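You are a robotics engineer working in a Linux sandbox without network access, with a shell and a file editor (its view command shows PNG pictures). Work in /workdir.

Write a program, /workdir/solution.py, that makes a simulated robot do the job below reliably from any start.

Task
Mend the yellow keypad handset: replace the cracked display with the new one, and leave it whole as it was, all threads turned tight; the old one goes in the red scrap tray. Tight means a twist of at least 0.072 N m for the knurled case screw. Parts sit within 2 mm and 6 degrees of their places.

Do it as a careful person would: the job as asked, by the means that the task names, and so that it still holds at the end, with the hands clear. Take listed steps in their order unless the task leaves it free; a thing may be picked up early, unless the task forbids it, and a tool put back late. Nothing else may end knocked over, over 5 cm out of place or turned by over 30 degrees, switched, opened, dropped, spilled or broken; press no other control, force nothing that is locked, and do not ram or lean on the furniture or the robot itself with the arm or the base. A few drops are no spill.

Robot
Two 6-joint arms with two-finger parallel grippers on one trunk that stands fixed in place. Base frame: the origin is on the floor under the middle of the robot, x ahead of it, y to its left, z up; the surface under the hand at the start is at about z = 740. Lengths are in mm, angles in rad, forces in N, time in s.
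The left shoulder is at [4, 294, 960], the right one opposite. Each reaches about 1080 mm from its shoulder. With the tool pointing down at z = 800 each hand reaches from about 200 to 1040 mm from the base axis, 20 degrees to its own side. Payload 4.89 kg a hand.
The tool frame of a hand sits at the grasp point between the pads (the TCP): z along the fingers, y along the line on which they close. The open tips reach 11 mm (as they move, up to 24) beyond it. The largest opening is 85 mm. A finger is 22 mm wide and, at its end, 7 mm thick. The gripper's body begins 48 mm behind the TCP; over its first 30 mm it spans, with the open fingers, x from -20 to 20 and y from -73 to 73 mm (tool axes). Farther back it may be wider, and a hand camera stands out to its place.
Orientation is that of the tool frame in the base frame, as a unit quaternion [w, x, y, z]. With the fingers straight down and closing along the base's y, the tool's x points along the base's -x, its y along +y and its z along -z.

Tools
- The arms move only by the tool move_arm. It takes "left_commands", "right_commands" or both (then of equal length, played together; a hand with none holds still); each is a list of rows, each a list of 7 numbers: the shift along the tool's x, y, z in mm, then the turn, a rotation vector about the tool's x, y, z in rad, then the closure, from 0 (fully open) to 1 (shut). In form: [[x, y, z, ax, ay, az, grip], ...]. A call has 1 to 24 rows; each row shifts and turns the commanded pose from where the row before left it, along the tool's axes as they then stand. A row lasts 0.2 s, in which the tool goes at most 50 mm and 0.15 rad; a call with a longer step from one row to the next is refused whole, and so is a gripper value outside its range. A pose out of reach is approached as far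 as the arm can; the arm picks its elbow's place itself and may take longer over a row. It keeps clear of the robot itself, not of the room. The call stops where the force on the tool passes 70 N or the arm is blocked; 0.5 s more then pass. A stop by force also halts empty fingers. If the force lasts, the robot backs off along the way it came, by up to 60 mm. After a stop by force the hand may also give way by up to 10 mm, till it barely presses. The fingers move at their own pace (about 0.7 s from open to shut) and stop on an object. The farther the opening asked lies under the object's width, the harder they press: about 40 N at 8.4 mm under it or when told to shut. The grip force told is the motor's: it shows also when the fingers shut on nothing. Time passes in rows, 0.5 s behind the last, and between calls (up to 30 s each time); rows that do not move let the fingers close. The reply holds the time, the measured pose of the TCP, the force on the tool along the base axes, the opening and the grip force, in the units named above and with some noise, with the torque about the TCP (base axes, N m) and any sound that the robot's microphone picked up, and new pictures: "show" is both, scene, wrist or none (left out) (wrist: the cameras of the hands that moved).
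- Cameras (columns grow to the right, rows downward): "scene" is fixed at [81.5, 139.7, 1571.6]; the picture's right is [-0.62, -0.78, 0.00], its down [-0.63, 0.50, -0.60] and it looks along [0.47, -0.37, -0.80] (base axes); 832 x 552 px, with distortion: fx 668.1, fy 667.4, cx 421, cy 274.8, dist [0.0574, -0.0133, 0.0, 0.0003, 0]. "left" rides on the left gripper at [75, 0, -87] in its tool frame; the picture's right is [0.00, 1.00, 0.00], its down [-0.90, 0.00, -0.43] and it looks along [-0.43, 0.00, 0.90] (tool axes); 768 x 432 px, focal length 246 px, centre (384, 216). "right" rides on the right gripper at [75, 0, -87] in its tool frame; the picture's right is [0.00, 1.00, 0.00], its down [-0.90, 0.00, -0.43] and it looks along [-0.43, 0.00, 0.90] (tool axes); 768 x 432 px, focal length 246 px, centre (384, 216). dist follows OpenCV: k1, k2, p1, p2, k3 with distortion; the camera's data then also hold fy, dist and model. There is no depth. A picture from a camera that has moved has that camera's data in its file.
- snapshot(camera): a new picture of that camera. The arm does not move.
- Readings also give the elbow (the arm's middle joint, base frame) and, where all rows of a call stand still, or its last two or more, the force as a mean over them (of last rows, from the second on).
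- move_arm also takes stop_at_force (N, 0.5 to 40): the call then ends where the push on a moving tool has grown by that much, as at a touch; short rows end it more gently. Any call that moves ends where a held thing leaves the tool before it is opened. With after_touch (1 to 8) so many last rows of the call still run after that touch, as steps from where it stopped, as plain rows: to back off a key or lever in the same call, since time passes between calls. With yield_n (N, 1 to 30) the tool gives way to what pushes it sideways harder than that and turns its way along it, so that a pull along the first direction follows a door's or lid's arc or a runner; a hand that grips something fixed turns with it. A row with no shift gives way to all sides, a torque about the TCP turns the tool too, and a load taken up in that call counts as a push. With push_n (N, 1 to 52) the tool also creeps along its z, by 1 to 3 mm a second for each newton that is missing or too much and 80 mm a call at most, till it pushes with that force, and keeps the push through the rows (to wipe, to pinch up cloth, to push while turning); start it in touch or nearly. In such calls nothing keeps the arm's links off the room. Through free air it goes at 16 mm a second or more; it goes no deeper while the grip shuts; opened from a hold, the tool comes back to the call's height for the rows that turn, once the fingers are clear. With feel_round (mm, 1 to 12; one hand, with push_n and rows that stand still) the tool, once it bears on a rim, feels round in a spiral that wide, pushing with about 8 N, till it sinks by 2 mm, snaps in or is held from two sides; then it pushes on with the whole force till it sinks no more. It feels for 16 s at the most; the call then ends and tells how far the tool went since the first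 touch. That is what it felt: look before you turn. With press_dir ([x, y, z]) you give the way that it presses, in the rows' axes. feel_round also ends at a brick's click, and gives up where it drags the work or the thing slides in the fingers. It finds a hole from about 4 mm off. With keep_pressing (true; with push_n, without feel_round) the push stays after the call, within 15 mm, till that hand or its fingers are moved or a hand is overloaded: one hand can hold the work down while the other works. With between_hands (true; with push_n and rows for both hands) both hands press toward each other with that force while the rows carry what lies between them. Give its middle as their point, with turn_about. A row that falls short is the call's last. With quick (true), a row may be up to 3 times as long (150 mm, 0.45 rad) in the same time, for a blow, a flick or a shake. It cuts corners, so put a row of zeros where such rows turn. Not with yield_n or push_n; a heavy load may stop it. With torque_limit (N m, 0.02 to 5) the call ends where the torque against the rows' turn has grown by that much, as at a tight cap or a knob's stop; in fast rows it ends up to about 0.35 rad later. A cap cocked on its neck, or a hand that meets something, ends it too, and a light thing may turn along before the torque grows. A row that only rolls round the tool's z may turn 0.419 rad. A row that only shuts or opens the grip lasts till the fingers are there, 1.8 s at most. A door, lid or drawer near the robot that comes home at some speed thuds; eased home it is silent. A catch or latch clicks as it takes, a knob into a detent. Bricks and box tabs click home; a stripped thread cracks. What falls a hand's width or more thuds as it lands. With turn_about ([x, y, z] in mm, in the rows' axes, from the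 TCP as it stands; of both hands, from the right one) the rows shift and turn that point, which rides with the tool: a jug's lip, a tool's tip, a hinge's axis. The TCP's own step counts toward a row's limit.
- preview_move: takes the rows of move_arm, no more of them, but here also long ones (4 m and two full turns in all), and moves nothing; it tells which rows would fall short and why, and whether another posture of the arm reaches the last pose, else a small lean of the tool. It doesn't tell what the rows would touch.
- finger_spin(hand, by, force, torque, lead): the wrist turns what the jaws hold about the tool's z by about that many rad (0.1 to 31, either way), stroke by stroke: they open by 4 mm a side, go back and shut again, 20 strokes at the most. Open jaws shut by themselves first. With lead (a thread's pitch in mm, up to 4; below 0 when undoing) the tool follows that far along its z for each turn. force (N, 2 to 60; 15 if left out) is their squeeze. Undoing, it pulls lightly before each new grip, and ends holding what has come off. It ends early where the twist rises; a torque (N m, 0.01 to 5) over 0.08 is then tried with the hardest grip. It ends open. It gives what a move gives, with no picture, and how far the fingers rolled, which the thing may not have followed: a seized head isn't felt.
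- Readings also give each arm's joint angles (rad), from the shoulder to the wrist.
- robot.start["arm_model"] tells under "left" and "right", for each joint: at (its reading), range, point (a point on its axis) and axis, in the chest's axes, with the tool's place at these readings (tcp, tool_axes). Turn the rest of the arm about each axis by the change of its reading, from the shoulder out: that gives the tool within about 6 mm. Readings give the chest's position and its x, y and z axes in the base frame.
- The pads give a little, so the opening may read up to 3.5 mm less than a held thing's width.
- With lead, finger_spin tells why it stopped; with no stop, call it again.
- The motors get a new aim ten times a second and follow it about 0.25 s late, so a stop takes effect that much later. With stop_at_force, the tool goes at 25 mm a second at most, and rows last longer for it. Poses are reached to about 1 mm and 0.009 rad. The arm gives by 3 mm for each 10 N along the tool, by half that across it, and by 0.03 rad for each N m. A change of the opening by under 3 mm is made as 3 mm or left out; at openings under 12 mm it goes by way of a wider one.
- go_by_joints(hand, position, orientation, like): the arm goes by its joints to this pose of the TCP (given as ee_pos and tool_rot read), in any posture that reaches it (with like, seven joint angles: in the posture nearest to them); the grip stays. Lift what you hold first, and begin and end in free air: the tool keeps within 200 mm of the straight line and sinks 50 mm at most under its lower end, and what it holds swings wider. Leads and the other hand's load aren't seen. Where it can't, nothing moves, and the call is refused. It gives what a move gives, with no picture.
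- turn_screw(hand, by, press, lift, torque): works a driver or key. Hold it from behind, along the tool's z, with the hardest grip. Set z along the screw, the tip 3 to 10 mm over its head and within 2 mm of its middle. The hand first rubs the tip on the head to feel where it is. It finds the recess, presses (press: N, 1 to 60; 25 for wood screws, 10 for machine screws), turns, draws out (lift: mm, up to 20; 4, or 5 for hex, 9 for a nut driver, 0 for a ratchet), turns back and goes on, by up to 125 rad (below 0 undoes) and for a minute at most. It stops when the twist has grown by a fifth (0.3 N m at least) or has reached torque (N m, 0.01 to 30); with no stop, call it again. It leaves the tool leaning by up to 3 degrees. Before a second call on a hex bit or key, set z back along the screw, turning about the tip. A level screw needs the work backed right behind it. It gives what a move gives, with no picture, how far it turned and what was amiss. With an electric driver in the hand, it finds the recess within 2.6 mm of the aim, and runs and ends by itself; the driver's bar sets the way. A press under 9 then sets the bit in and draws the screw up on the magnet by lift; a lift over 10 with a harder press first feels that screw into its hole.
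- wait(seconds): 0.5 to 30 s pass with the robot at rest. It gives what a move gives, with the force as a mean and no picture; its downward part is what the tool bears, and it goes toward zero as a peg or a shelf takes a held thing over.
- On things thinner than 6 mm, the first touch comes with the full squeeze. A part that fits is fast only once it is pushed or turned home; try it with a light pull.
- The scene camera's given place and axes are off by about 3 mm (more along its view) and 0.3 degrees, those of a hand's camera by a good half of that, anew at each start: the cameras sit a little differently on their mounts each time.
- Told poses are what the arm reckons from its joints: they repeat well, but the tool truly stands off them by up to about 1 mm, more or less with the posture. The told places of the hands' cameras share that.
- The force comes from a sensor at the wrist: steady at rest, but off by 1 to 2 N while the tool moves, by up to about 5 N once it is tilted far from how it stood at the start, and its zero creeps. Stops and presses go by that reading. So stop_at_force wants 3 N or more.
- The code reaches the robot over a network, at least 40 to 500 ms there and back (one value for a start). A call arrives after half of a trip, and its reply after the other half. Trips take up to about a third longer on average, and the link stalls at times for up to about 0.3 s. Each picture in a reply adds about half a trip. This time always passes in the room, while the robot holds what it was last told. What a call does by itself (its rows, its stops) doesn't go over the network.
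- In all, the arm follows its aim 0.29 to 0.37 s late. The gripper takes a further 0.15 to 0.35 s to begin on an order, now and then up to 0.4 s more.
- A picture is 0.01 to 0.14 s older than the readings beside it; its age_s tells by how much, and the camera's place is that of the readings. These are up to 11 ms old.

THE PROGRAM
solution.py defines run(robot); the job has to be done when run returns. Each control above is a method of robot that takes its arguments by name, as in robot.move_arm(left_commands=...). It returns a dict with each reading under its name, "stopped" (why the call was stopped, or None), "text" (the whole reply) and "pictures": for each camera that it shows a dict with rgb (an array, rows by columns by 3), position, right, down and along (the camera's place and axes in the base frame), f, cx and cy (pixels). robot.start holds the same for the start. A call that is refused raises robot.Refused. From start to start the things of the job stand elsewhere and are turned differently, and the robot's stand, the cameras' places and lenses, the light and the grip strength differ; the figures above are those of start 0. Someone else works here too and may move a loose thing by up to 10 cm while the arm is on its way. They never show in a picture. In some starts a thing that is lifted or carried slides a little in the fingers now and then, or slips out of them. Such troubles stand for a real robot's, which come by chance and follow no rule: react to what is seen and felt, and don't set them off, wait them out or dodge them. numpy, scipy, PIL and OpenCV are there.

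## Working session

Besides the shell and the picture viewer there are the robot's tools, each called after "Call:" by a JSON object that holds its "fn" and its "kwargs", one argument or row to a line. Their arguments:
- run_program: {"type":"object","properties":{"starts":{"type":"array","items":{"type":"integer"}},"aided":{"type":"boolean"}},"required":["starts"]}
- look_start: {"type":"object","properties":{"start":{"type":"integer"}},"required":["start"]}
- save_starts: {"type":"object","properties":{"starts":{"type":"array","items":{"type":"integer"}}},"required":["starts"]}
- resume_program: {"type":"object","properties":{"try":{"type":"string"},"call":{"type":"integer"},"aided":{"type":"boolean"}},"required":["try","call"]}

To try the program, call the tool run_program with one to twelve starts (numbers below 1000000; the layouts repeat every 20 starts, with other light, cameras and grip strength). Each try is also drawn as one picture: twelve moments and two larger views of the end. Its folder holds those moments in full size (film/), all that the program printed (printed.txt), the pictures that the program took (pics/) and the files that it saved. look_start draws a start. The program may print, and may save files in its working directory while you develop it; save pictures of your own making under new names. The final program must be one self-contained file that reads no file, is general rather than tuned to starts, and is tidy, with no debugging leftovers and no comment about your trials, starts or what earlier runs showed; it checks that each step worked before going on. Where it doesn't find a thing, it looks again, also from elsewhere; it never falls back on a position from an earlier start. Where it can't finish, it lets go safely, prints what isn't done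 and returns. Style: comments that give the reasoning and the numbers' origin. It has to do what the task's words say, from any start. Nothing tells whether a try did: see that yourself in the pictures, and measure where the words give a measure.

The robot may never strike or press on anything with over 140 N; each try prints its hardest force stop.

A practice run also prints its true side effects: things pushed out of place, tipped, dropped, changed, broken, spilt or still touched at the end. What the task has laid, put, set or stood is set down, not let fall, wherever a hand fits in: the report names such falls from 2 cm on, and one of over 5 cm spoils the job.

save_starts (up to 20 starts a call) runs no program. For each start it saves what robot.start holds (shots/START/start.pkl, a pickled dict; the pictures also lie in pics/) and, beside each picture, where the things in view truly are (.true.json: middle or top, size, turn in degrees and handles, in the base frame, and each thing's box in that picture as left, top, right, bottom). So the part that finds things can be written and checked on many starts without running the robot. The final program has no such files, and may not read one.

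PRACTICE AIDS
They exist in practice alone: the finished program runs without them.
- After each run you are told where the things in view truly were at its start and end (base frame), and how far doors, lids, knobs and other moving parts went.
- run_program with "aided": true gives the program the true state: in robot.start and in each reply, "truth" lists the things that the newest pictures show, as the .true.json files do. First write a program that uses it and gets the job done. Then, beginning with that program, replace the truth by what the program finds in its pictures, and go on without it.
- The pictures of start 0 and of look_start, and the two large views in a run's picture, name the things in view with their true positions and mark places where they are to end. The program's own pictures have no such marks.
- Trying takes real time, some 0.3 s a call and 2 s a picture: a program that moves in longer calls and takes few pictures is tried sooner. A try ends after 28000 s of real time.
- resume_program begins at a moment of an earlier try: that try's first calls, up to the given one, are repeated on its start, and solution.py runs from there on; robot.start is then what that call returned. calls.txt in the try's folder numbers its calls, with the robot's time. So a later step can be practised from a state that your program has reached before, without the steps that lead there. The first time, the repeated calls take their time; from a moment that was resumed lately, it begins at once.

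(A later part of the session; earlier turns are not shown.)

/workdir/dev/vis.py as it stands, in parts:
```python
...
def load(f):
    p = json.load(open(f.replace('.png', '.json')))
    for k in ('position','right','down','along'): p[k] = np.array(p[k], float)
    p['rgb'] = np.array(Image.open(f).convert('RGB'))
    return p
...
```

```bash
cd /workdir; ls; ls dev runs; cat dev/base.py; cat dev/e8.py
```

```text
dev
pics
runs
shots
solution.py
start0
dev:
base.py
e1.py
e2.py
e3.py
e4.py
e5.py
e6.py
e7.py
e8.py
mont.py
vis.py

runs:
002_start0
003_start0
004_start0
005_start0
006_start0
007_start0
008_start0
009_start1
import numpy as np, cv2, pickle, os, time, json
from scipy.spatial.transform import Rotation as Rot

def quat_R(q):
    return Rot.from_quat([q[1], q[2], q[3], q[0]]).as_matrix()

def down(yaw=0.0, pitch=0.0, roll=0.0):
    R0 = np.diag([-1.0, 1.0, -1.0])
    return Rot.from_euler('z', yaw).as_matrix() @ R0 @ Rot.from_euler('y', pitch).as_matrix() @ Rot.from_euler('x', roll).as_matrix()

def tip(w):
    return np.sqrt(57.15**2 - (w/2 - 4.9)**2) - 32.8

class Arm:
    def __init__(s, robot, side, grip=None):
        s.robot, s.side = robot, side
        s.take(robot.start); s.sync()
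        s.grip = grip if grip is not None else (0.0 if s.width > 83 else 1 - s.width / 85)
    def sync(s):
        s.cp, s.cR = s.p.copy(), s.R.copy()
    def take(s, r):
        s.r = r
        s.p = np.array(r[s.side + '_ee_pos'], float)
        s.R = quat_R(r[s.side + '_tool_rot'])
        s.F = np.array(r.get(s.side + '_mean force', r[s.side + '_force']), float)
        s.T = np.array(r[s.side + '_ft_torque'], float)
        s.width = r[s.side + '_width']
        s.notes = [l for l in r['text'].split('\n') if not l.startswith(('left_', 'right_', 'chest', 'time_s', 'right joints', 'left joints', 'stopped in'))]
        return r
    def rows(s, p, R, step=40., turn=0.14):
        p = np.array(p, float)
        rv = Rot.from_matrix(s.cR.T @ R).as_rotvec()
        n = int(max(1, np.ceil(np.linalg.norm(p - s.cp) / step - 1e-3), np.ceil(np.linalg.norm(rv) / turn)))
        out = []; Rc, pc = s.cR, s.cp
        for i in range(1, n + 1):
            d = np.round(Rc.T @ (s.cp + (p - s.cp) * i / n - pc), 1)
            a = np.round(Rot.from_matrix(Rc.T @ s.cR @ Rot.from_rotvec(rv * i / n).as_matrix()).as_rotvec(), 3)
            out.append([*d, *a, s.grip])
            pc = pc + Rc @ d; Rc = Rc @ Rot.from_rotvec(a).as_matrix()
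        return [[float(v) for v in r] for r in out]
    def send(s, rows, free=False, **kw):
        kw.setdefault('show', 'none')
        r = s.take(s.robot.move_arm(**{s.side + '_commands': rows}, **kw))
        for w in rows:
            s.cp = s.cp + s.cR @ np.array(w[:3]); s.cR = s.cR @ Rot.from_rotvec(w[3:6]).as_matrix()
        if 'feel_round' in kw or 'yield_n' in kw or (r['stopped'] and ('measured one' in r['stopped'] or 'torque_limit' in kw)):
            s.sync()
        elif r['stopped'] or 'push_n' in kw:
            s.cp = np.array([s.cp[0], s.cp[1], s.p[2]])
        elif free:
            s.cp = s.cp + 0.5 * (s.p - s.cp)
            s.cR = s.cR @ Rot.from_rotvec(0.4 * Rot.from_matrix(s.cR.T @ s.R).as_rotvec()).as_matrix()
        return r
    def go(s, p, R=None, step=40., still=1, free=True, **kw):
        R = s.cR if R is None else R
        rows = s.rows(p, R, step) + [[0,0,0,0,0,0,s.grip]] * still
        for i in range(0, len(rows), 24):
            r = s.send(rows[i:i+24], free=free and i + 24 >= len(rows), **kw)
            if r['stopped']: break
        return r
    def goz(s, z, free=False, **kw):
        return s.go([s.cp[0], s.cp[1], z], free=free, **kw)
    def jaws(s, w):
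        s.grip = float(np.clip(1 - w / 85, 0, 1))
        return s.send([[0,0,0,0,0,0,s.grip]])
    def snap(s):
        r = s.robot.snapshot(camera=s.side); s.truth = r.get('truth')
        return r['pictures'][s.side]
    def show(s, *names):
        s.snap()
        print('    ', '; '.join(f"{t['name']} {t.get('centre')} y{t['yaw']} t{t.get('tilt')} {t.get('foot_top_z')}" for t in s.truth or [] if 'centre' in t and any(n in t['name'] for n in names)))
    def st(s, tag=''):
        e = Rot.from_matrix(s.R @ down().T).as_rotvec()
        print(f"{tag} t={s.r['time_s']} p={s.p} c={np.round(s.cp,1)} rot={np.round(e,3)} F={s.F} T={s.T} w={s.width} ff={s.r[s.side+'_finger_force']} {(s.r['stopped'] or '')[:90]} {s.notes or ''}")

def rollrows(A, dyaw, step=0.41):
    n = int(np.ceil(abs(dyaw) / step))
    a = np.diff(np.round(np.linspace(0, -dyaw, n + 1), 3))
    return [[0, 0, 0, 0, 0, float(x), A.grip] for x in a]
def griprow(A, w):
    A.grip = float(np.clip(1 - w / 85, 0, 1))
    return [[0,0,0,0,0,0,A.grip]]
def thing(A, name, near=None):
    c = [t for t in A.truth if t['name'] == name and 'centre' in t]
    if near is not None: c.sort(key=lambda t: np.linalg.norm(np.array(t['centre'][:2]) - near))
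    return c[0] if c else None
def board(u, v):
    a = np.radians(3)
    return np.array([524 + np.cos(a)*u - np.sin(a)*v, 3 + np.sin(a)*u + np.cos(a)*v])
def view(A, c, R):
    A.go(np.array(c) - R @ np.array([75, 0, -87.]), R)
def q7(A): return A.r['right_joint angles'][6]
def spin(A, d, step=0.418):
    return rollrows(A, -d, step)
def run(robot):
    L, A = Arm(robot, 'left'), Arm(robot, 'right')
    A.truth = robot.start['truth']
    H = np.array(thing(A, 'yellow front cover')['centre'][:2]); hx, hy = H
    nd = thing(A, 'new display'); bd = thing(A, 'spares board')
    ba = np.radians(bd['yaw'] + 90)
    def brd(u, v): return np.array(bd['centre'][:2]) + np.array([np.cos(ba)*u - np.sin(ba)*v, np.sin(ba)*u + np.cos(ba)*v])
    N = ('retainer', 'keypad', 'ear', 'body', 'display', 'case screw', 'cover')
    L.go([450, 300, 1060], down())
    A.go([hx - 30, hy + 60, 960], down()); A.snap()
    A.go([hx, hy, 830], down()); A.snap()
    for yaw in (1.57, -1.57):
        A.go([hx, hy, 805], down(A_y(A))); A.send(rollrows(A, yaw - A_y(A)) + griprow(A, 85)); A.snap()
    A.send(rollrows(A, -A_y(A)))
    for sx in (hx - 61, hx + 61):
        A.grip = 1 - 22/85
        A.go([sx, hy, 815], down())
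        A.send(spin(A, 2.9 - q7(A)))
        z0 = 775.0 + tip(14)
        A.go([sx, hy, z0], step=15); A.st('at screw'); A.snap()
        for i in range(7):
            A.send(griprow(A, 0) + spin(A, -5.8) + griprow(A, 0)*2); A.st('stroke %d' % i)
            z = A.cp[2]
            if i == 5 and sx < hx:
                A.goz(z + 3, step=2, still=3); A.st(' pull'); A.show('case screw', 'cover')
                A.goz(z, step=2, still=0)
            if i < 6:
                g = griprow(A, 22)
                A.send(g + ([[0, 0, -1.2, 0, 0, 0, A.grip]] if i % 2 == 0 else []) + spin(A, 5.8))
        A.jaws(24); A.show('case screw'); A.goz(815, still=0); A.send(rollrows(A, -A_y(A))); A.show('case screw')
    A.grip = 1 - 70/85
    A.go([hx, hy, 815], down()); A.show(*N)
    A.go([hx, hy, 765 + tip(58)], step=15, still=3); A.st('at cover')
    A.jaws(51); A.st('grip'); A.snap(); cov = A.p.copy()
    z = A.cp[2]
    A.goz(z + 4, step=2, still=3); A.st('lift'); A.show(*N)
    if thing(A, 'cracked display')['centre'][2] > 765: 
        A.goz(z, step=2); A.jaws(70); A.goz(830); return
    A.goz(z + 18, step=5); A.show(*N)
    A.go([*brd(54, 50), z + 18], down(ba), step=25); A.snap()
    A.goz(z - 9, step=8, still=0)
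    A.goz(z - 18, step=2, stop_at_force=3); A.st('cover down'); covp = A.p.copy()
    A.jaws(70); A.goz(810); A.show('cover', 'case screw')
    # retainer
    A.grip = 1 - 60/85
    A.go([hx, hy, 805], down()); A.show(*N)
    A.go([hx - 5, hy, 763.2 + tip(50)], step=10); A.jaws(43); A.st('grip ret'); A.snap(); ret = A.p.copy(); z = A.cp[2]
    A.goz(z + 14, step=4); A.show(*N)
    A.go([*brd(69, -48), z + 14], down(ba), step=20); A.snap()
    A.goz(z - 6, step=8, still=0)
    A.goz(z - 20, step=2, stop_at_force=3); A.st('retainer down'); retp = A.p.copy()
    A.jaws(60); A.goz(800); A.show(*N)
    # old display
    A.grip = 1 - 54/85
    A.go([hx + 20, hy, 800], down()); A.snap()
    A.go([hx + 20, hy, 763.7 + tip(44)], step=10); A.jaws(36); A.st('grip disp'); A.snap(); dis = A.p.copy(); z = A.cp[2]
    A.goz(z + 8, step=4); A.show('cracked', 'body')
    A.go([hx + 40, hy - 180, z + 8], step=25); A.snap(); A.goz(772, step=8, still=0)
    A.goz(760, step=2, stop_at_force=3); A.st('tray'); A.jaws(54); A.goz(805); A.show('cracked')
    nd = thing(A, 'new display') or nd
    a = np.radians(nd['yaw'] + 90)
    A.go([*nd['centre'][:2], 805], down(a)); A.show('new disp')
    A.go([*nd['centre'][:2], 753.7 + tip(44)], step=10); A.jaws(36); A.st('grip new'); A.show('new disp'); z2 = A.cp[2]
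    A.goz(z + 12, step=8); A.snap()
    A.go([dis[0], dis[1], z + 12], down(), step=25); A.snap()
    A.go([dis[0], dis[1], z + 4]); A.st('above'); A.show('new disp', 'body')
    A.goz(z - 4, step=1, stop_at_force=3); A.st('seat %.1f' % dis[2]); A.show('new disp', 'body')
    A.goz(A.cp[2] - 1.5, still=3); A.st('press'); A.show('new disp', 'body')
    A.jaws(54); A.goz(800); A.show('new disp', 'body')
    # retainer back
    A.grip = 1 - 60/85
    A.go([retp[0], retp[1], 800], down(ba)); A.snap()
    A.go(retp + [0, 0, 0.3], step=10); A.jaws(43); A.st('grip ret'); A.snap()
    A.goz(ret[2] + 14, step=8)
    A.go([ret[0], ret[1], ret[2] + 14], down(), step=20); A.snap()
    A.go([ret[0], ret[1], ret[2] + 4], step=5); A.st('above'); A.show(*N)
    A.goz(ret[2] - 4, step=1, stop_at_force=3); A.st('seat %.1f' % ret[2]); A.show(*N)
    A.goz(A.cp[2] - 1.5, still=3); A.st('press')
    A.jaws(60); A.goz(805); A.show(*N)
    A.grip = 1 - 70/85
    A.go([covp[0], covp[1], 805], down(ba)); A.snap()
    A.go(covp + [0, 0, 0.3], step=10); A.jaws(51); A.st('grip cover'); A.snap()
    A.goz(cov[2] + 18, step=8)
    A.go([cov[0], cov[1], cov[2] + 18], down(), step=20); A.snap()
    A.go([cov[0], cov[1], cov[2] + 6], step=5); A.st('above'); A.show(*N)
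    A.goz(cov[2] - 4, step=1, stop_at_force=3); A.st('seat %.1f' % cov[2]); A.show(*N)
    A.goz(A.cp[2] - 1.5, still=3); A.st('press')
    A.jaws(70); A.goz(812); A.show(*N)
    for sx in (hx - 61, hx + 61):
        A.grip = 1 - 24/85
        A.go([sx, hy, 815], down()); A.show('case screw')
        s = thing(A, 'knurled case screw', (sx, hy))
        if s['tilt'] > 20 or abs(s['centre'][1] - hy) > 3: return
        A.send(spin(A, -2.9 - q7(A)))
        z0 = 779.0 + tip(14)
        A.go([sx, hy, z0], step=15); A.st('at screw'); A.snap()
        done = False
        for i in range(9):
            z = z0 - min(i, 6) * 0.6
            g = griprow(A, 0)
            A.send(g + [[0, 0, 1.3, 0, 0, 0, A.grip]] + griprow(A, 0) * 2); A.st(' pressed')
            if i < 4:
                A.send(spin(A, 5.8) + griprow(A, 0) * 2); A.st('stroke %d' % i)
            else:
                r = A.send(spin(A, 5.8, 0.25), torque_limit=0.04); A.st('stroke %d q7=%.3f' % (i, q7(A)))
                if r['stopped']:
                    A.show('case screw', 'body')
                    for k in range(14):
                        if q7(A) > 2.95: break
                        A.send(spin(A, 0.04) + griprow(A, 0)); A.st('  nip q7=%.3f' % q7(A))
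                        if A.T[2] > 0.13: done = True; break
            A.show('case screw', 'cover')
            if done: break
            g = griprow(A, 22)
            A.send(g + [[0, 0, round(A.cp[2] - (z - 0.6), 1), 0, 0, 0, A.grip]] + spin(A, -2.9 - q7(A)))
        A.jaws(24); A.st('open'); A.goz(815, still=0); A.send(rollrows(A, -A_y(A))); A.show(*N)
def A_y(A):
    return float(np.arctan2(-A.cR[1, 0], -A.cR[0, 0]))
```

```bash
cd /workdir; cat dev/vis.py dev/mont.py; nproc; free -g; ls runs/009_start1/pics | head -100; cat shots/1/pics/*scene*.true.json | head -c 5000
```

```text
import numpy as np, cv2, json
from PIL import Image
def load(f):
    p = json.load(open(f.replace('.png', '.json')))
    for k in ('position','right','down','along'): p[k] = np.array(p[k], float)
    p['rgb'] = np.array(Image.open(f).convert('RGB'))
    return p
def proj(p, P):
    d = np.asarray(P, float) - p['position']
    z = d @ p['along']
    x, y = d @ p['right'] / z, d @ p['down'] / z
    if 'dist' in p:
        k1,k2,p1,p2,k3 = p['dist']; r2 = x*x+y*y; g = 1+k1*r2+k2*r2**2+k3*r2**3
        x, y = x*g+2*p1*x*y+p2*(r2+2*x*x), y*g+p1*(r2+2*y*y)+2*p2*x*y
    return np.stack([p['cx'] + p['f'] * x - 0.5, p['cy'] + p.get('fy', p['f']) * y - 0.5], -1)
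def ortho(p, c, z, yaw=0, half=(80, 50), res=0.2, grid=10):
    # picture rows: +u up ; columns: +v to the left
    u = np.arange(half[0], -half[0]-1e-6, -res); v = np.arange(half[1], -half[1]-1e-6, -res)
    U, V = np.meshgrid(u, v, indexing='ij')
    cs, sn = np.cos(yaw), np.sin(yaw)
    P = np.stack([c[0] + cs*U - sn*V, c[1] + sn*U + cs*V, np.full_like(U, z)], -1)
    px = proj(p, P).astype(np.float32)
    im = cv2.remap(p['rgb'], px[...,0], px[...,1], cv2.INTER_CUBIC)
    if grid:
        ov = im.copy()
        for a in np.arange(-(half[0]//grid)*grid, half[0]+1, grid):
            r = int(round((half[0]-a)/res)); cv2.line(ov,(0,r),(im.shape[1],r),(255,0,255),1); cv2.putText(im,str(int(a)),(2,r-2),0,0.4,(0,255,255),1)
        for a in np.arange(-(half[1]//grid)*grid, half[1]+1, grid):
            r = int(round((half[1]-a)/res)); cv2.line(ov,(r,0),(r,im.shape[0]),(255,0,255),1); cv2.putText(im,str(int(a)),(r+2,12),0,0.4,(0,255,255),1)
        im = cv2.addWeighted(im,0.75,ov,0.25,0)
    return im
def save(ims, f, axis=1):
    h = max(i.shape[1-axis] for i in ims)
    ims = [np.pad(i, ((0,h-i.shape[0]),(0,4),(0,0)) if axis==1 else ((0,4),(0,h-i.shape[1]),(0,0))) for i in ims]
    Image.fromarray(np.concatenate(ims, axis)).save(f)
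import sys
from PIL import Image, ImageDraw
def mont(files, out, cols=2, scale=1.0, crop=None, rot=0):
    ims=[]
    for f in files:
        im=Image.open(f).convert('RGB')
        if crop: im=im.crop(crop)
        if rot: im=im.rotate(rot,expand=True)
        im=im.resize((int(im.width*scale),int(im.height*scale)),Image.LANCZOS)
        ImageDraw.Draw(im).text((4,4),'/'.join(f.split('/')[-3:]),fill=(0,255,255))
        ims.append(im)
    w=max(i.width for i in ims);h=max(i.height for i in ims)
    W=Image.new('RGB',(w*cols,h*((len(ims)+cols-1)//cols)))
    for i,im in enumerate(ims): W.paste(im,((i%cols)*w,(i//cols)*h))
    W.save(out)
if __name__=='__main__':
    import argparse
    a=argparse.ArgumentParser();a.add_argument('files',nargs='+');a.add_argument('-o',default='/tmp/m.png');a.add_argument('-c',type=int,default=2);a.add_argument('-s',type=float,default=1);a.add_argument('-k',type=lambda s:tuple(map(int,s.split(','))));a.add_argument('-r',type=int,default=0)
    x=a.parse_args();mont(x.files,x.o,x.c,x.s,x.k,x.r)
2
               total        used        free      shared  buff/cache   available
Mem:               3           0           3           0           0           3
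Swap:              0           0           0
000_left.json
000_left.png
000_right.json
000_right.png
000_scene.json
000_scene.png
004_right.json
004_right.png
006_right.json
006_right.png
009_right.json
009_right.png
013_right.json
013_right.png
019_right.json
019_right.png
038_right.json
038_right.png
045_right.json
045_right.png
048_right.json
048_right.png
053_right.json
053_right.png
075_right.json
075_right.png
078_right.json
078_right.png
080_right.json
080_right.png
084_right.json
084_right.png
086_right.json
086_right.png
088_right.json
088_right.png
090_right.json
090_right.png
096_right.json
096_right.png
098_right.json
098_right.png
102_right.json
102_right.png
104_right.json
104_right.png
106_right.json
106_right.png
112_right.json
112_right.png
114_right.json
114_right.png
117_right.json
117_right.png
119_right.json
119_right.png
121_right.json
121_right.png
127_right.json
127_right.png
129_right.json
129_right.png
133_right.json
133_right.png
135_right.json
135_right.png
137_right.json
137_right.png
139_right.json
139_right.png
141_right.json
141_right.png
143_right.json
143_right.png
147_right.json
147_right.png
149_right.json
149_right.png
152_right.json
152_right.png
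155_right.json
155_right.png
158_right.json
158_right.png
160_right.json
160_right.png
164_right.json
164_right.png
166_right.json
166_right.png
169_right.json
169_right.png
173_right.json
173_right.png
175_right.json
175_right.png
177_right.json
177_right.png
181_right.json
181_right.png
{"time_s": 0.0, "things": [{"name": "new display", "centre": [600.0, -132.0, 754.0], "size": [44.0, 46.0, 4.0], "yaw": -94.0, "tilt": 0, "foot_top_z": [752.0, 756.0], "box": [401, 365, 436, 390]}, {"name": "display retainer", "centre": [735.0, -260.0, 765.0], "size": [50.0, 106.0, 6.0], "yaw": -90.0, "tilt": 0, "foot_top_z": [762.0, 768.0], "box": [342, 300, 370, 311]}, {"name": "keypad", "centre": [707.0, -260.0, 771.0], "size": [42.0, 42.0, 7.0], "yaw": -90.0, "tilt": 0, "foot_top_z": [767.0, 774.0], "box": [368, 304, 396, 319]}, {"name": "yellow front cover", "centre": [735.0, -260.0, 768.0], "size": [58.0, 136.0, 11.0], "yaw": -90.0, "tilt": 0, "foot_top_z": [762.0, 773.0], "box": [327, 294, 407, 329]}, {"name": "knurled case screw", "centre": [674.0, -260.0, 774.0], "size": [14.0, 14.0, 13.0], "yaw": -90.0, "tilt": 0, "foot_top_z": [768.0, 781.0], "box": [396, 309, 403, 317]}, {"name": "knurled case screw", "centre": [796.0, -260.0, 774.0], "size": [14.0, 14.0, 13.0], "yaw": -90.0, "tilt": 0, "foot_top_z": [768.0, 781.0], "box": [332, 297, 339, 305]}, {"name": "cracked display", "centre": [755.0, -260.0, 764.0], "size": [44.0, 46.0, 4.0], "yaw": -90.0, "tilt": 0, "foot_top_z": [762.0, 766.0], "box": [344, 302, 368, 314]}, {"name": "red scrap tray", "top": [775.0, -440.0, 744.0], "size": [120.0, 100.0], "yaw": -90.0}, {"name": "processor shield", "centre": [615.0, 109.0, 754.0], "size": [12.0, 18.0, 5.0], "yaw": -90.0, "tilt": 0, "foot_top_z": [752.0, 757.0], "box": [349, 482, 365,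 494]}, {"name": "zoom camera", "centre": [670.0, 109.0, 754.0], "size": [12.0, 11.0, 5.0], "yaw": -90.0, "tilt": 0, "foot_top_z": [752.0, 757.0], "box": [314, 474, 325, 484]}, {"name": "vibration motor", "centre": [615.0, 161.0, 755.0], "size": [12.0, 12.0, 6.0], "yaw": -90.0, "tilt": 0, "foot_top_z": [752.0, 758.0], "box": [338, 513, 348, 523]}, {"name": "wide camera", "centre": [670.0, 161.0, 754.0], "size": [12.0, 14.0, 5.0], "yaw": -90.0, "tilt": 0, "foot_top_z": [752.0, 757.0], "box": [297, 503, 310, 514]}, {"name": "screw block", "centre": [635.0, -410.0, 746.0], "size": [76.0, 34.0, 12.0], "yaw": -90.0, "tilt": 0, "foot_top_z": [740.0, 752.0], "box": [429, 272, 456, 300]}, {"name": "charging port module", "centre": [615.0, 213.0, 755.0], "size": [16.0, 14.0, 6.0], "yaw": -90.0, "tilt": 0, "foot_top_z": [752.0, 758.0], "box": [319, 544, 335, 555]}, {"name": "lens ring", "centre": [725.0, 161.0, 754.0], "size": [14.0, 14.0, 4.0], "yaw": -90.0, "tilt": 0, "foot_top_z": [752.0, 756.0], "box": [260, 494, 271, 505]}, {"name": "spares board", "centre": [704.0, -79.0, 749.0], "size": [200.0, 290.0, 19.0], "yaw": -94.0, "tilt": 0, "foot_top_z": [740.0, 759.0], "box": [237, 335, 451, 460]}]}
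```

```bash
cd /workdir; python dev/mont.py shots/{0,1,2,3,4,5}/pics/000_scene.png -o /tmp/m.png -c 2 -s 1; ls shots/0/pics runs/009_start1; python - <<'E'
import pickle
s=pickle.load(open('shots/0/start.pkl','rb'))
print(s.keys()); print({k:(type(v)) for k,v in s['pictures']['scene'].items()})
print(s['text'][:3000])
E
```

```text
runs/009_start1:
calls.txt
film
film.png
pics
printed.txt
solution.py

shots/0/pics:
000_left.json
000_left.png
000_left.true.json
000_right.json
000_right.png
000_right.true.json
000_scene.json
000_scene.png
000_scene.true.json
dict_keys(['stopped', 'text', 'time_s', 'left_ee_pos', 'left_tool_rot', 'left_force', 'left_ft_torque', 'left_width', 'left_finger_force', 'left_joint angles', 'left_elbow', 'right_ee_pos', 'right_tool_rot', 'right_force', 'right_ft_torque', 'right_width', 'right_finger_force', 'right_joint angles', 'right_elbow', 'chest position', 'chest axes', 'pictures', 'arm_model'])
{'position': <class 'numpy.ndarray'>, 'right': <class 'numpy.ndarray'>, 'down': <class 'numpy.ndarray'>, 'along': <class 'numpy.ndarray'>, 'f': <class 'float'>, 'cx': <class 'float'>, 'cy': <class 'float'>, 'fy': <class 'float'>, 'dist': <class 'numpy.ndarray'>, 'model': <class 'str'>, 'age_s': <class 'float'>, 'rgb': <class 'numpy.ndarray'>}
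time_s: 0.0
left_ee_pos: [558.4, 51.2, 1056.7]
left_tool_rot: [0.0, 0.0, 1.0, 0.0]
left_force: [-0.2, 0.0, -0.1]
left_ft_torque: [0.01, -0.02, 0.0]
left_width: 85.1
left_finger_force: 0.1
left_joint angles: [0.419, 0.284, 0.0, 1.464, 1.749, 1.571, 0.419]
left_elbow: [166.0, 365.0, 1367.9]
right_ee_pos: [392.9, -399.5, 1089.6]
right_tool_rot: [0.0, 0.0, 1.0, 0.0]
right_force: [0.1, 0.1, 0.7]
right_ft_torque: [-0.01, 0.01, 0.0]
right_width: 85.1
right_finger_force: 0.1
right_joint angles: [-0.353, -0.454, 0.0, 2.051, 1.597, 1.571, -0.353]
right_elbow: [-112.0, -349.0, 1341.8]
chest position: [-0.0, -0.0, 959.9]
chest axes: [[1.0, 0.0, 0.0], [0.0, 1.0, 0.0], [0.0, 0.0, 1.0]]
```

View /tmp/m.png

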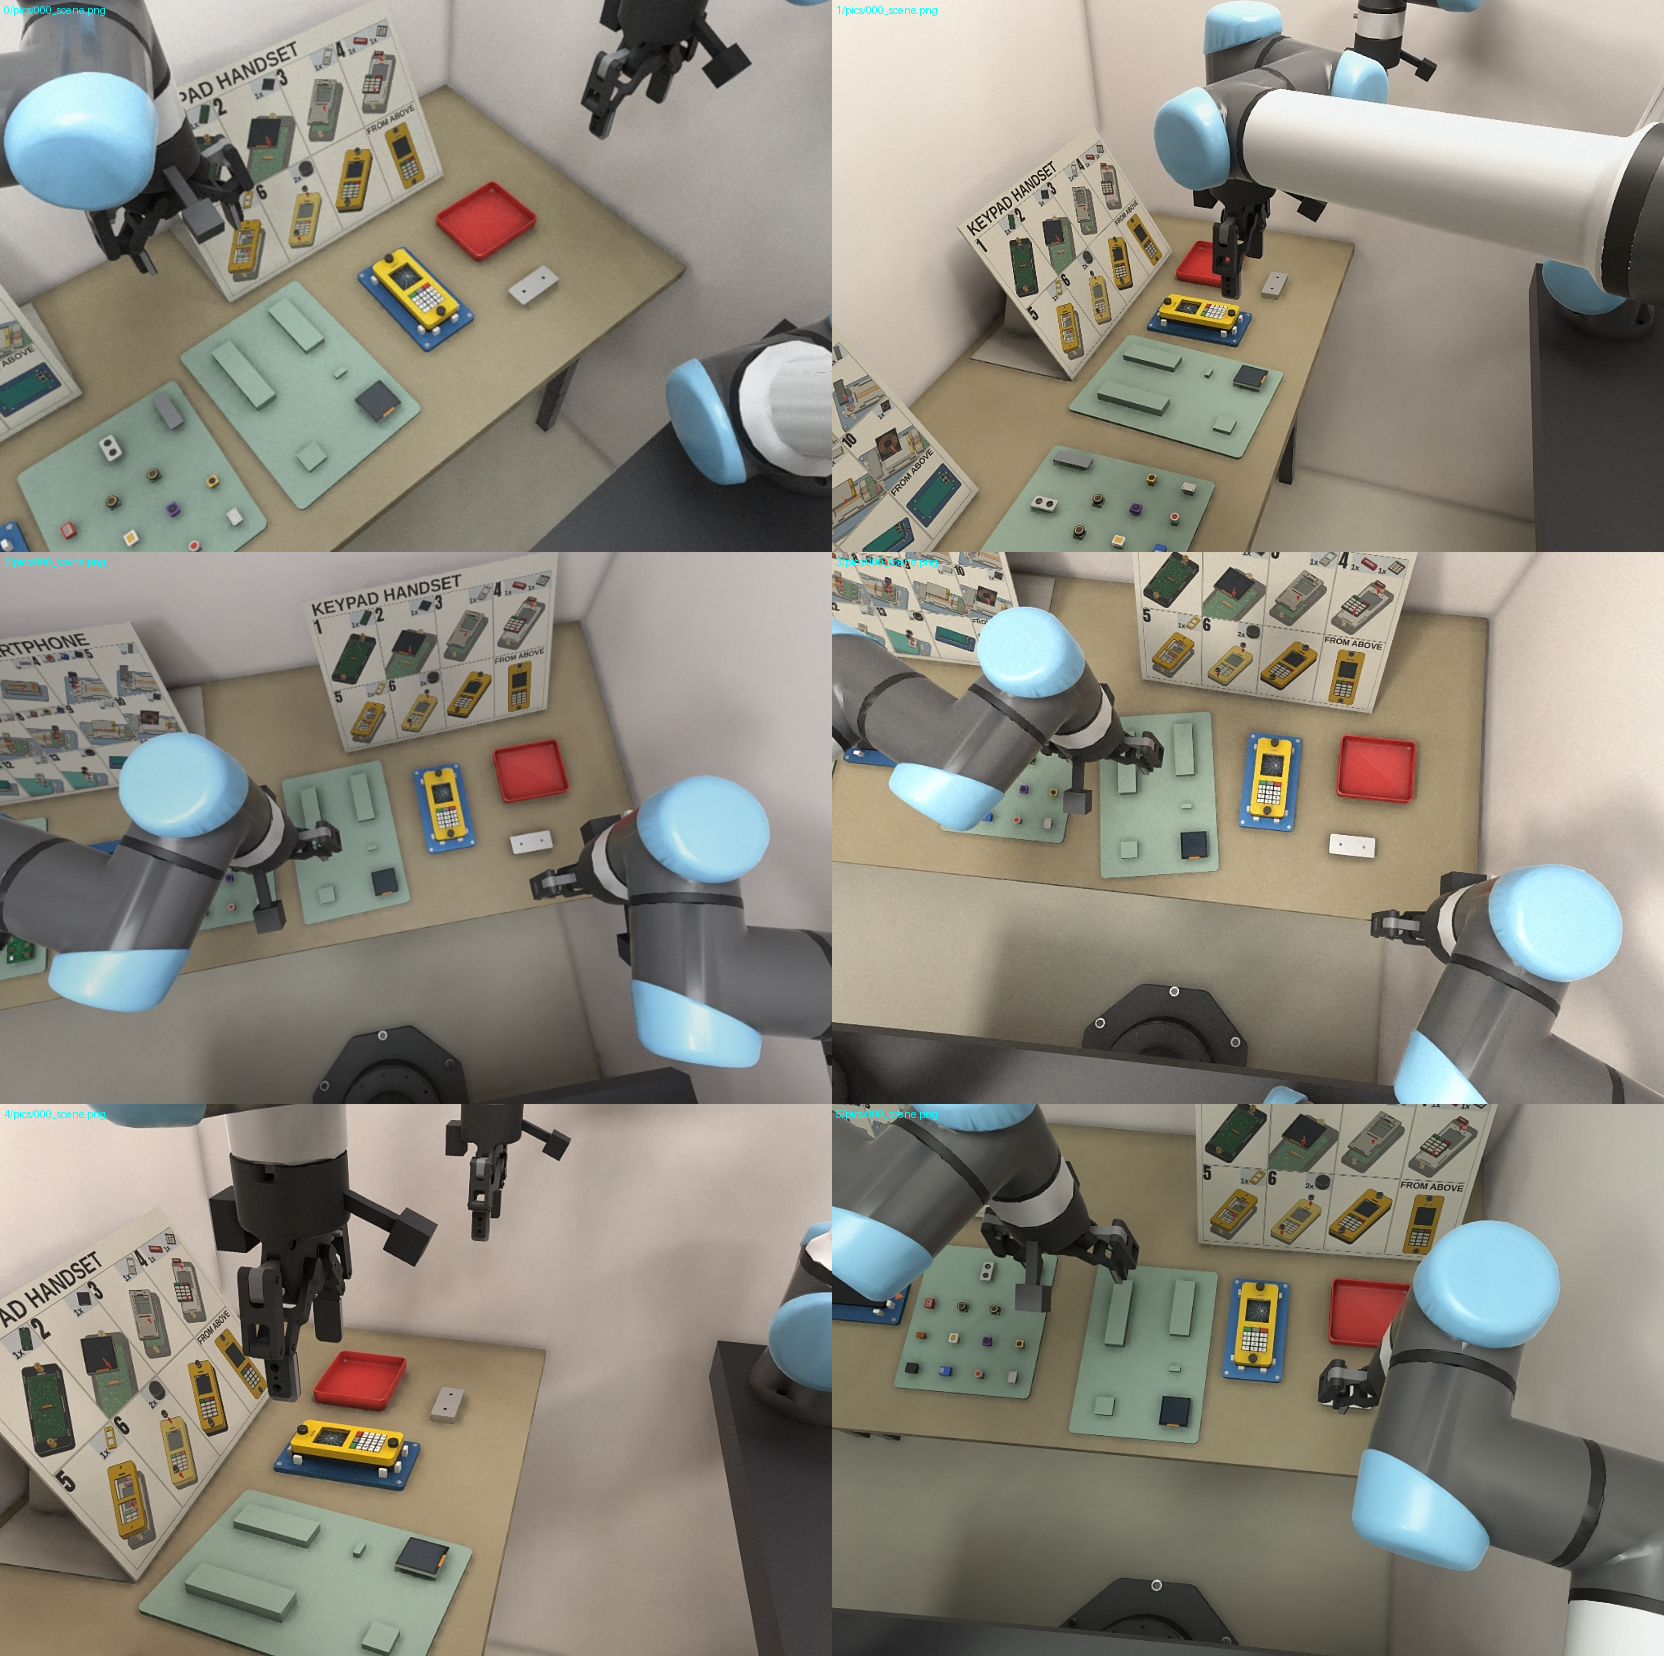

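```bash
cd /workdir; python - <<'E'
import json,glob,numpy as np
for f in sorted(glob.glob('runs/009_start1/pics/*right.json')):
    j=json.load(open(f))
    r=np.array(j['right']);d=np.array(j['down']);a=np.array(j['along'])
    tz=-0.43*d+0.9*a; tx=-0.9*d-0.43*a
    tcp=np.array(j['position'])-75*tx+87*tz
    print(f[-14:-11],np.round(tcp).astype(int), int(round(np.degrees(np.arctan2(-tx[1],-tx[0])))),end=' | ')
E
echo; cat runs/009_start1/pics/004_right.json; python dev/mont.py runs/009_start1/pics/{004,006,009,013,019,078}_right.png -o /tmp/m.png -c 2 -s 1.2
```

```text
000 [ 488 -469 1075] 0 | 004 [ 704 -200  961] 0 | 006 [ 735 -261  831] 0 | 009 [ 735 -261  807] 90 | 013 [ 735 -260  806] -90 | 019 [ 674 -260  800] -164 | 038 [ 673 -261  807] 168 | 045 [ 674 -260  804] 168 | 048 [ 673 -261  816] 0 | 053 [ 796 -260  801] -164 | 075 [ 796 -260  804] 168 | 078 [ 794 -260  816] 0 | 080 [ 734 -261  816] 0 | 084 [ 734 -261  785] 0 | 086 [ 734 -261  789] 0 | 088 [ 734 -261  803] 0 | 090 [760 -33 803] -4 | 096 [761 -33 811] -4 | 098 [ 734 -261  806] 0 | 102 [ 730 -260  786] 0 | 104 [ 729 -261  799] 0 | 106 [ 768 -133  799] -4 | 112 [ 768 -133  802] -4 | 114 [ 754 -261  802] 0 | 117 [ 755 -260  787] 0 | 119 [ 754 -260  795] 0 | 121 [ 775 -440  795] 0 | 127 [ 774 -441  806] 0 | 129 [ 600 -133  806] -4 | 133 [ 599 -132  776] -4 | 135 [ 599 -132  798] -4 | 137 [ 755 -260  799] 0 | 139 [ 754 -260  790] 0 | 141 [ 755 -260  787] 0 | 143 [ 755 -260  787] 0 | 147 [ 754 -260  801] 0 | 149 [ 768 -133  801] -4 | 152 [ 768 -133  776] -4 | 155 [ 730 -261  800] 0 | 158 [ 730 -261  789] 0 | 160 [ 730 -260  787] 0 | 164 [ 729 -260  806] 0 | 166 [760 -33 806] -4 | 169 [760 -34 773] -4 | 173 [ 734 -261  803] 0 | 175 [ 734 -261  791] 0 | 177 [ 734 -261  786] 0 | 181 [ 734 -261  813] 0 | 184 [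 673 -261  816] 0 | 187 [ 674 -260  805] 168 | 190 [ 674 -260  804] -164 | 195 [ 673 -261  803] -164 | 200 [ 674 -260  803] -164 | 204 [ 674 -260  802] -164 | 209 [ 674 -260  801] -164 | 214 [ 674 -260  801] 143 | 229 [ 673 -260  801] 111 | 234 [ 674 -260  801] 103 | 250 [ 674 -260  801] 71 | 254 [ 673 -261  800] 168 | 270 [ 673 -260  800] 136 | 274 [ 674 -260  801] 168 | 290 [ 673 -260  801] 136 | 295 [ 673 -260  816] 0 | 297 [ 795 -259  816] 1 | 
{"position": [629.6, -200.3, 1048.4], "right": [0.0013, 1.0, 0.0002], "down": [0.9031, -0.0014, 0.4293], "along": [0.4293, -0.0004, -0.9031], "f": 245.5, "cx": 384.0, "cy": 216.0, "age_s": 0.037}
```

View /tmp/m.png

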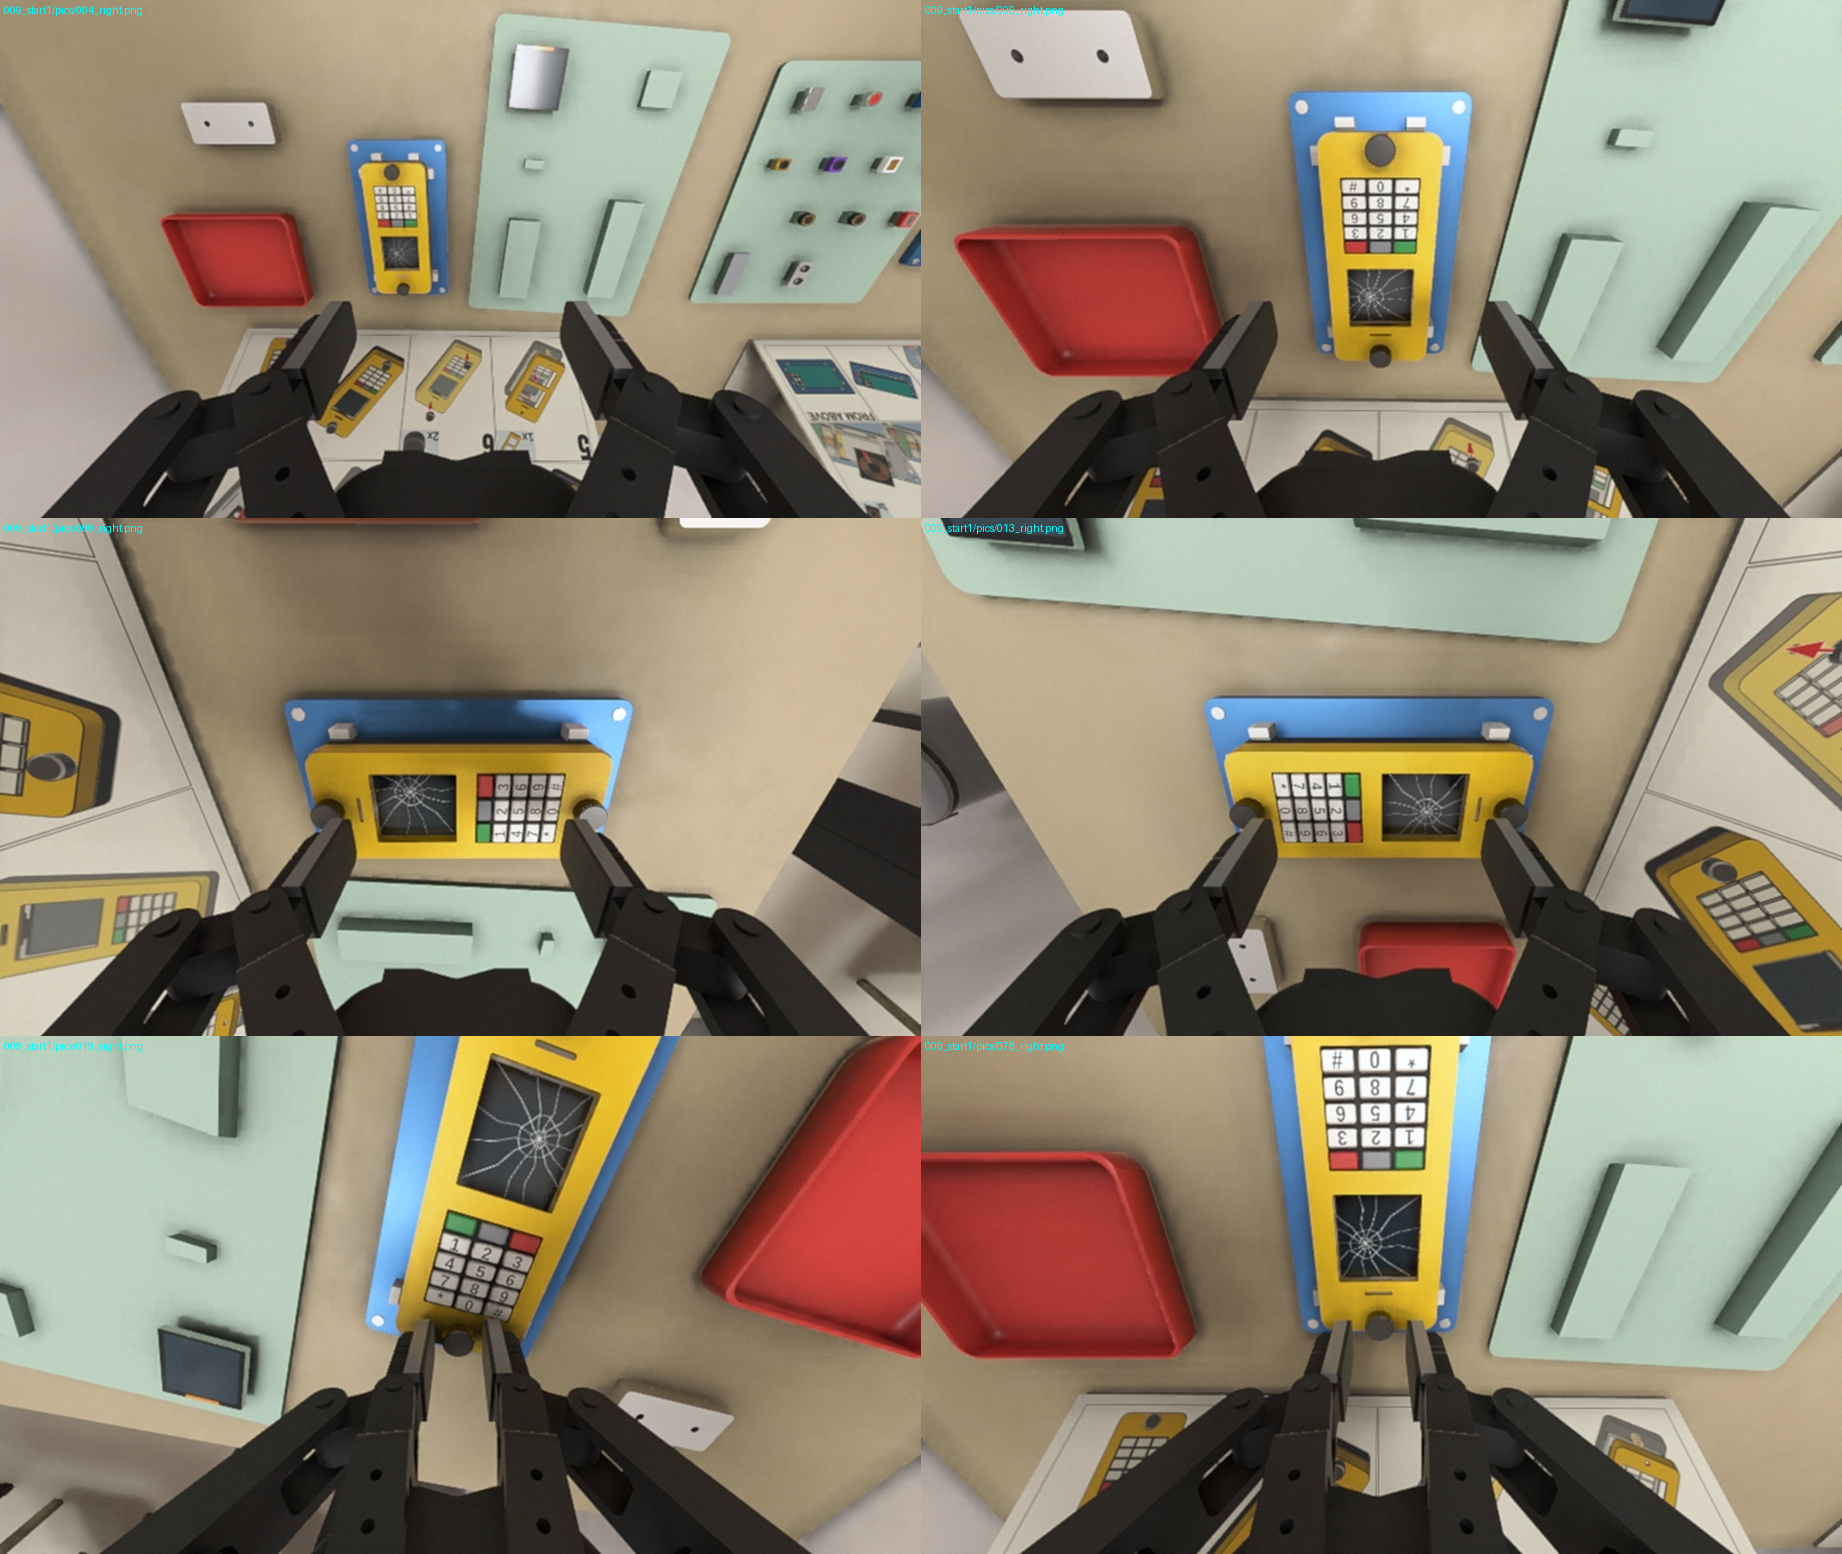

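```bash
cd /workdir; python dev/mont.py runs/009_start1/pics/{080,084,088,090,098,102,104,106}_right.png -o /tmp/m.png -c 2 -s 1.2; python dev/mont.py runs/009_start1/pics/{114,117,121,129,133,137,143,147}_right.png -o /tmp/m2.png -c 2 -s 1.2
```

```text
(no output)
```

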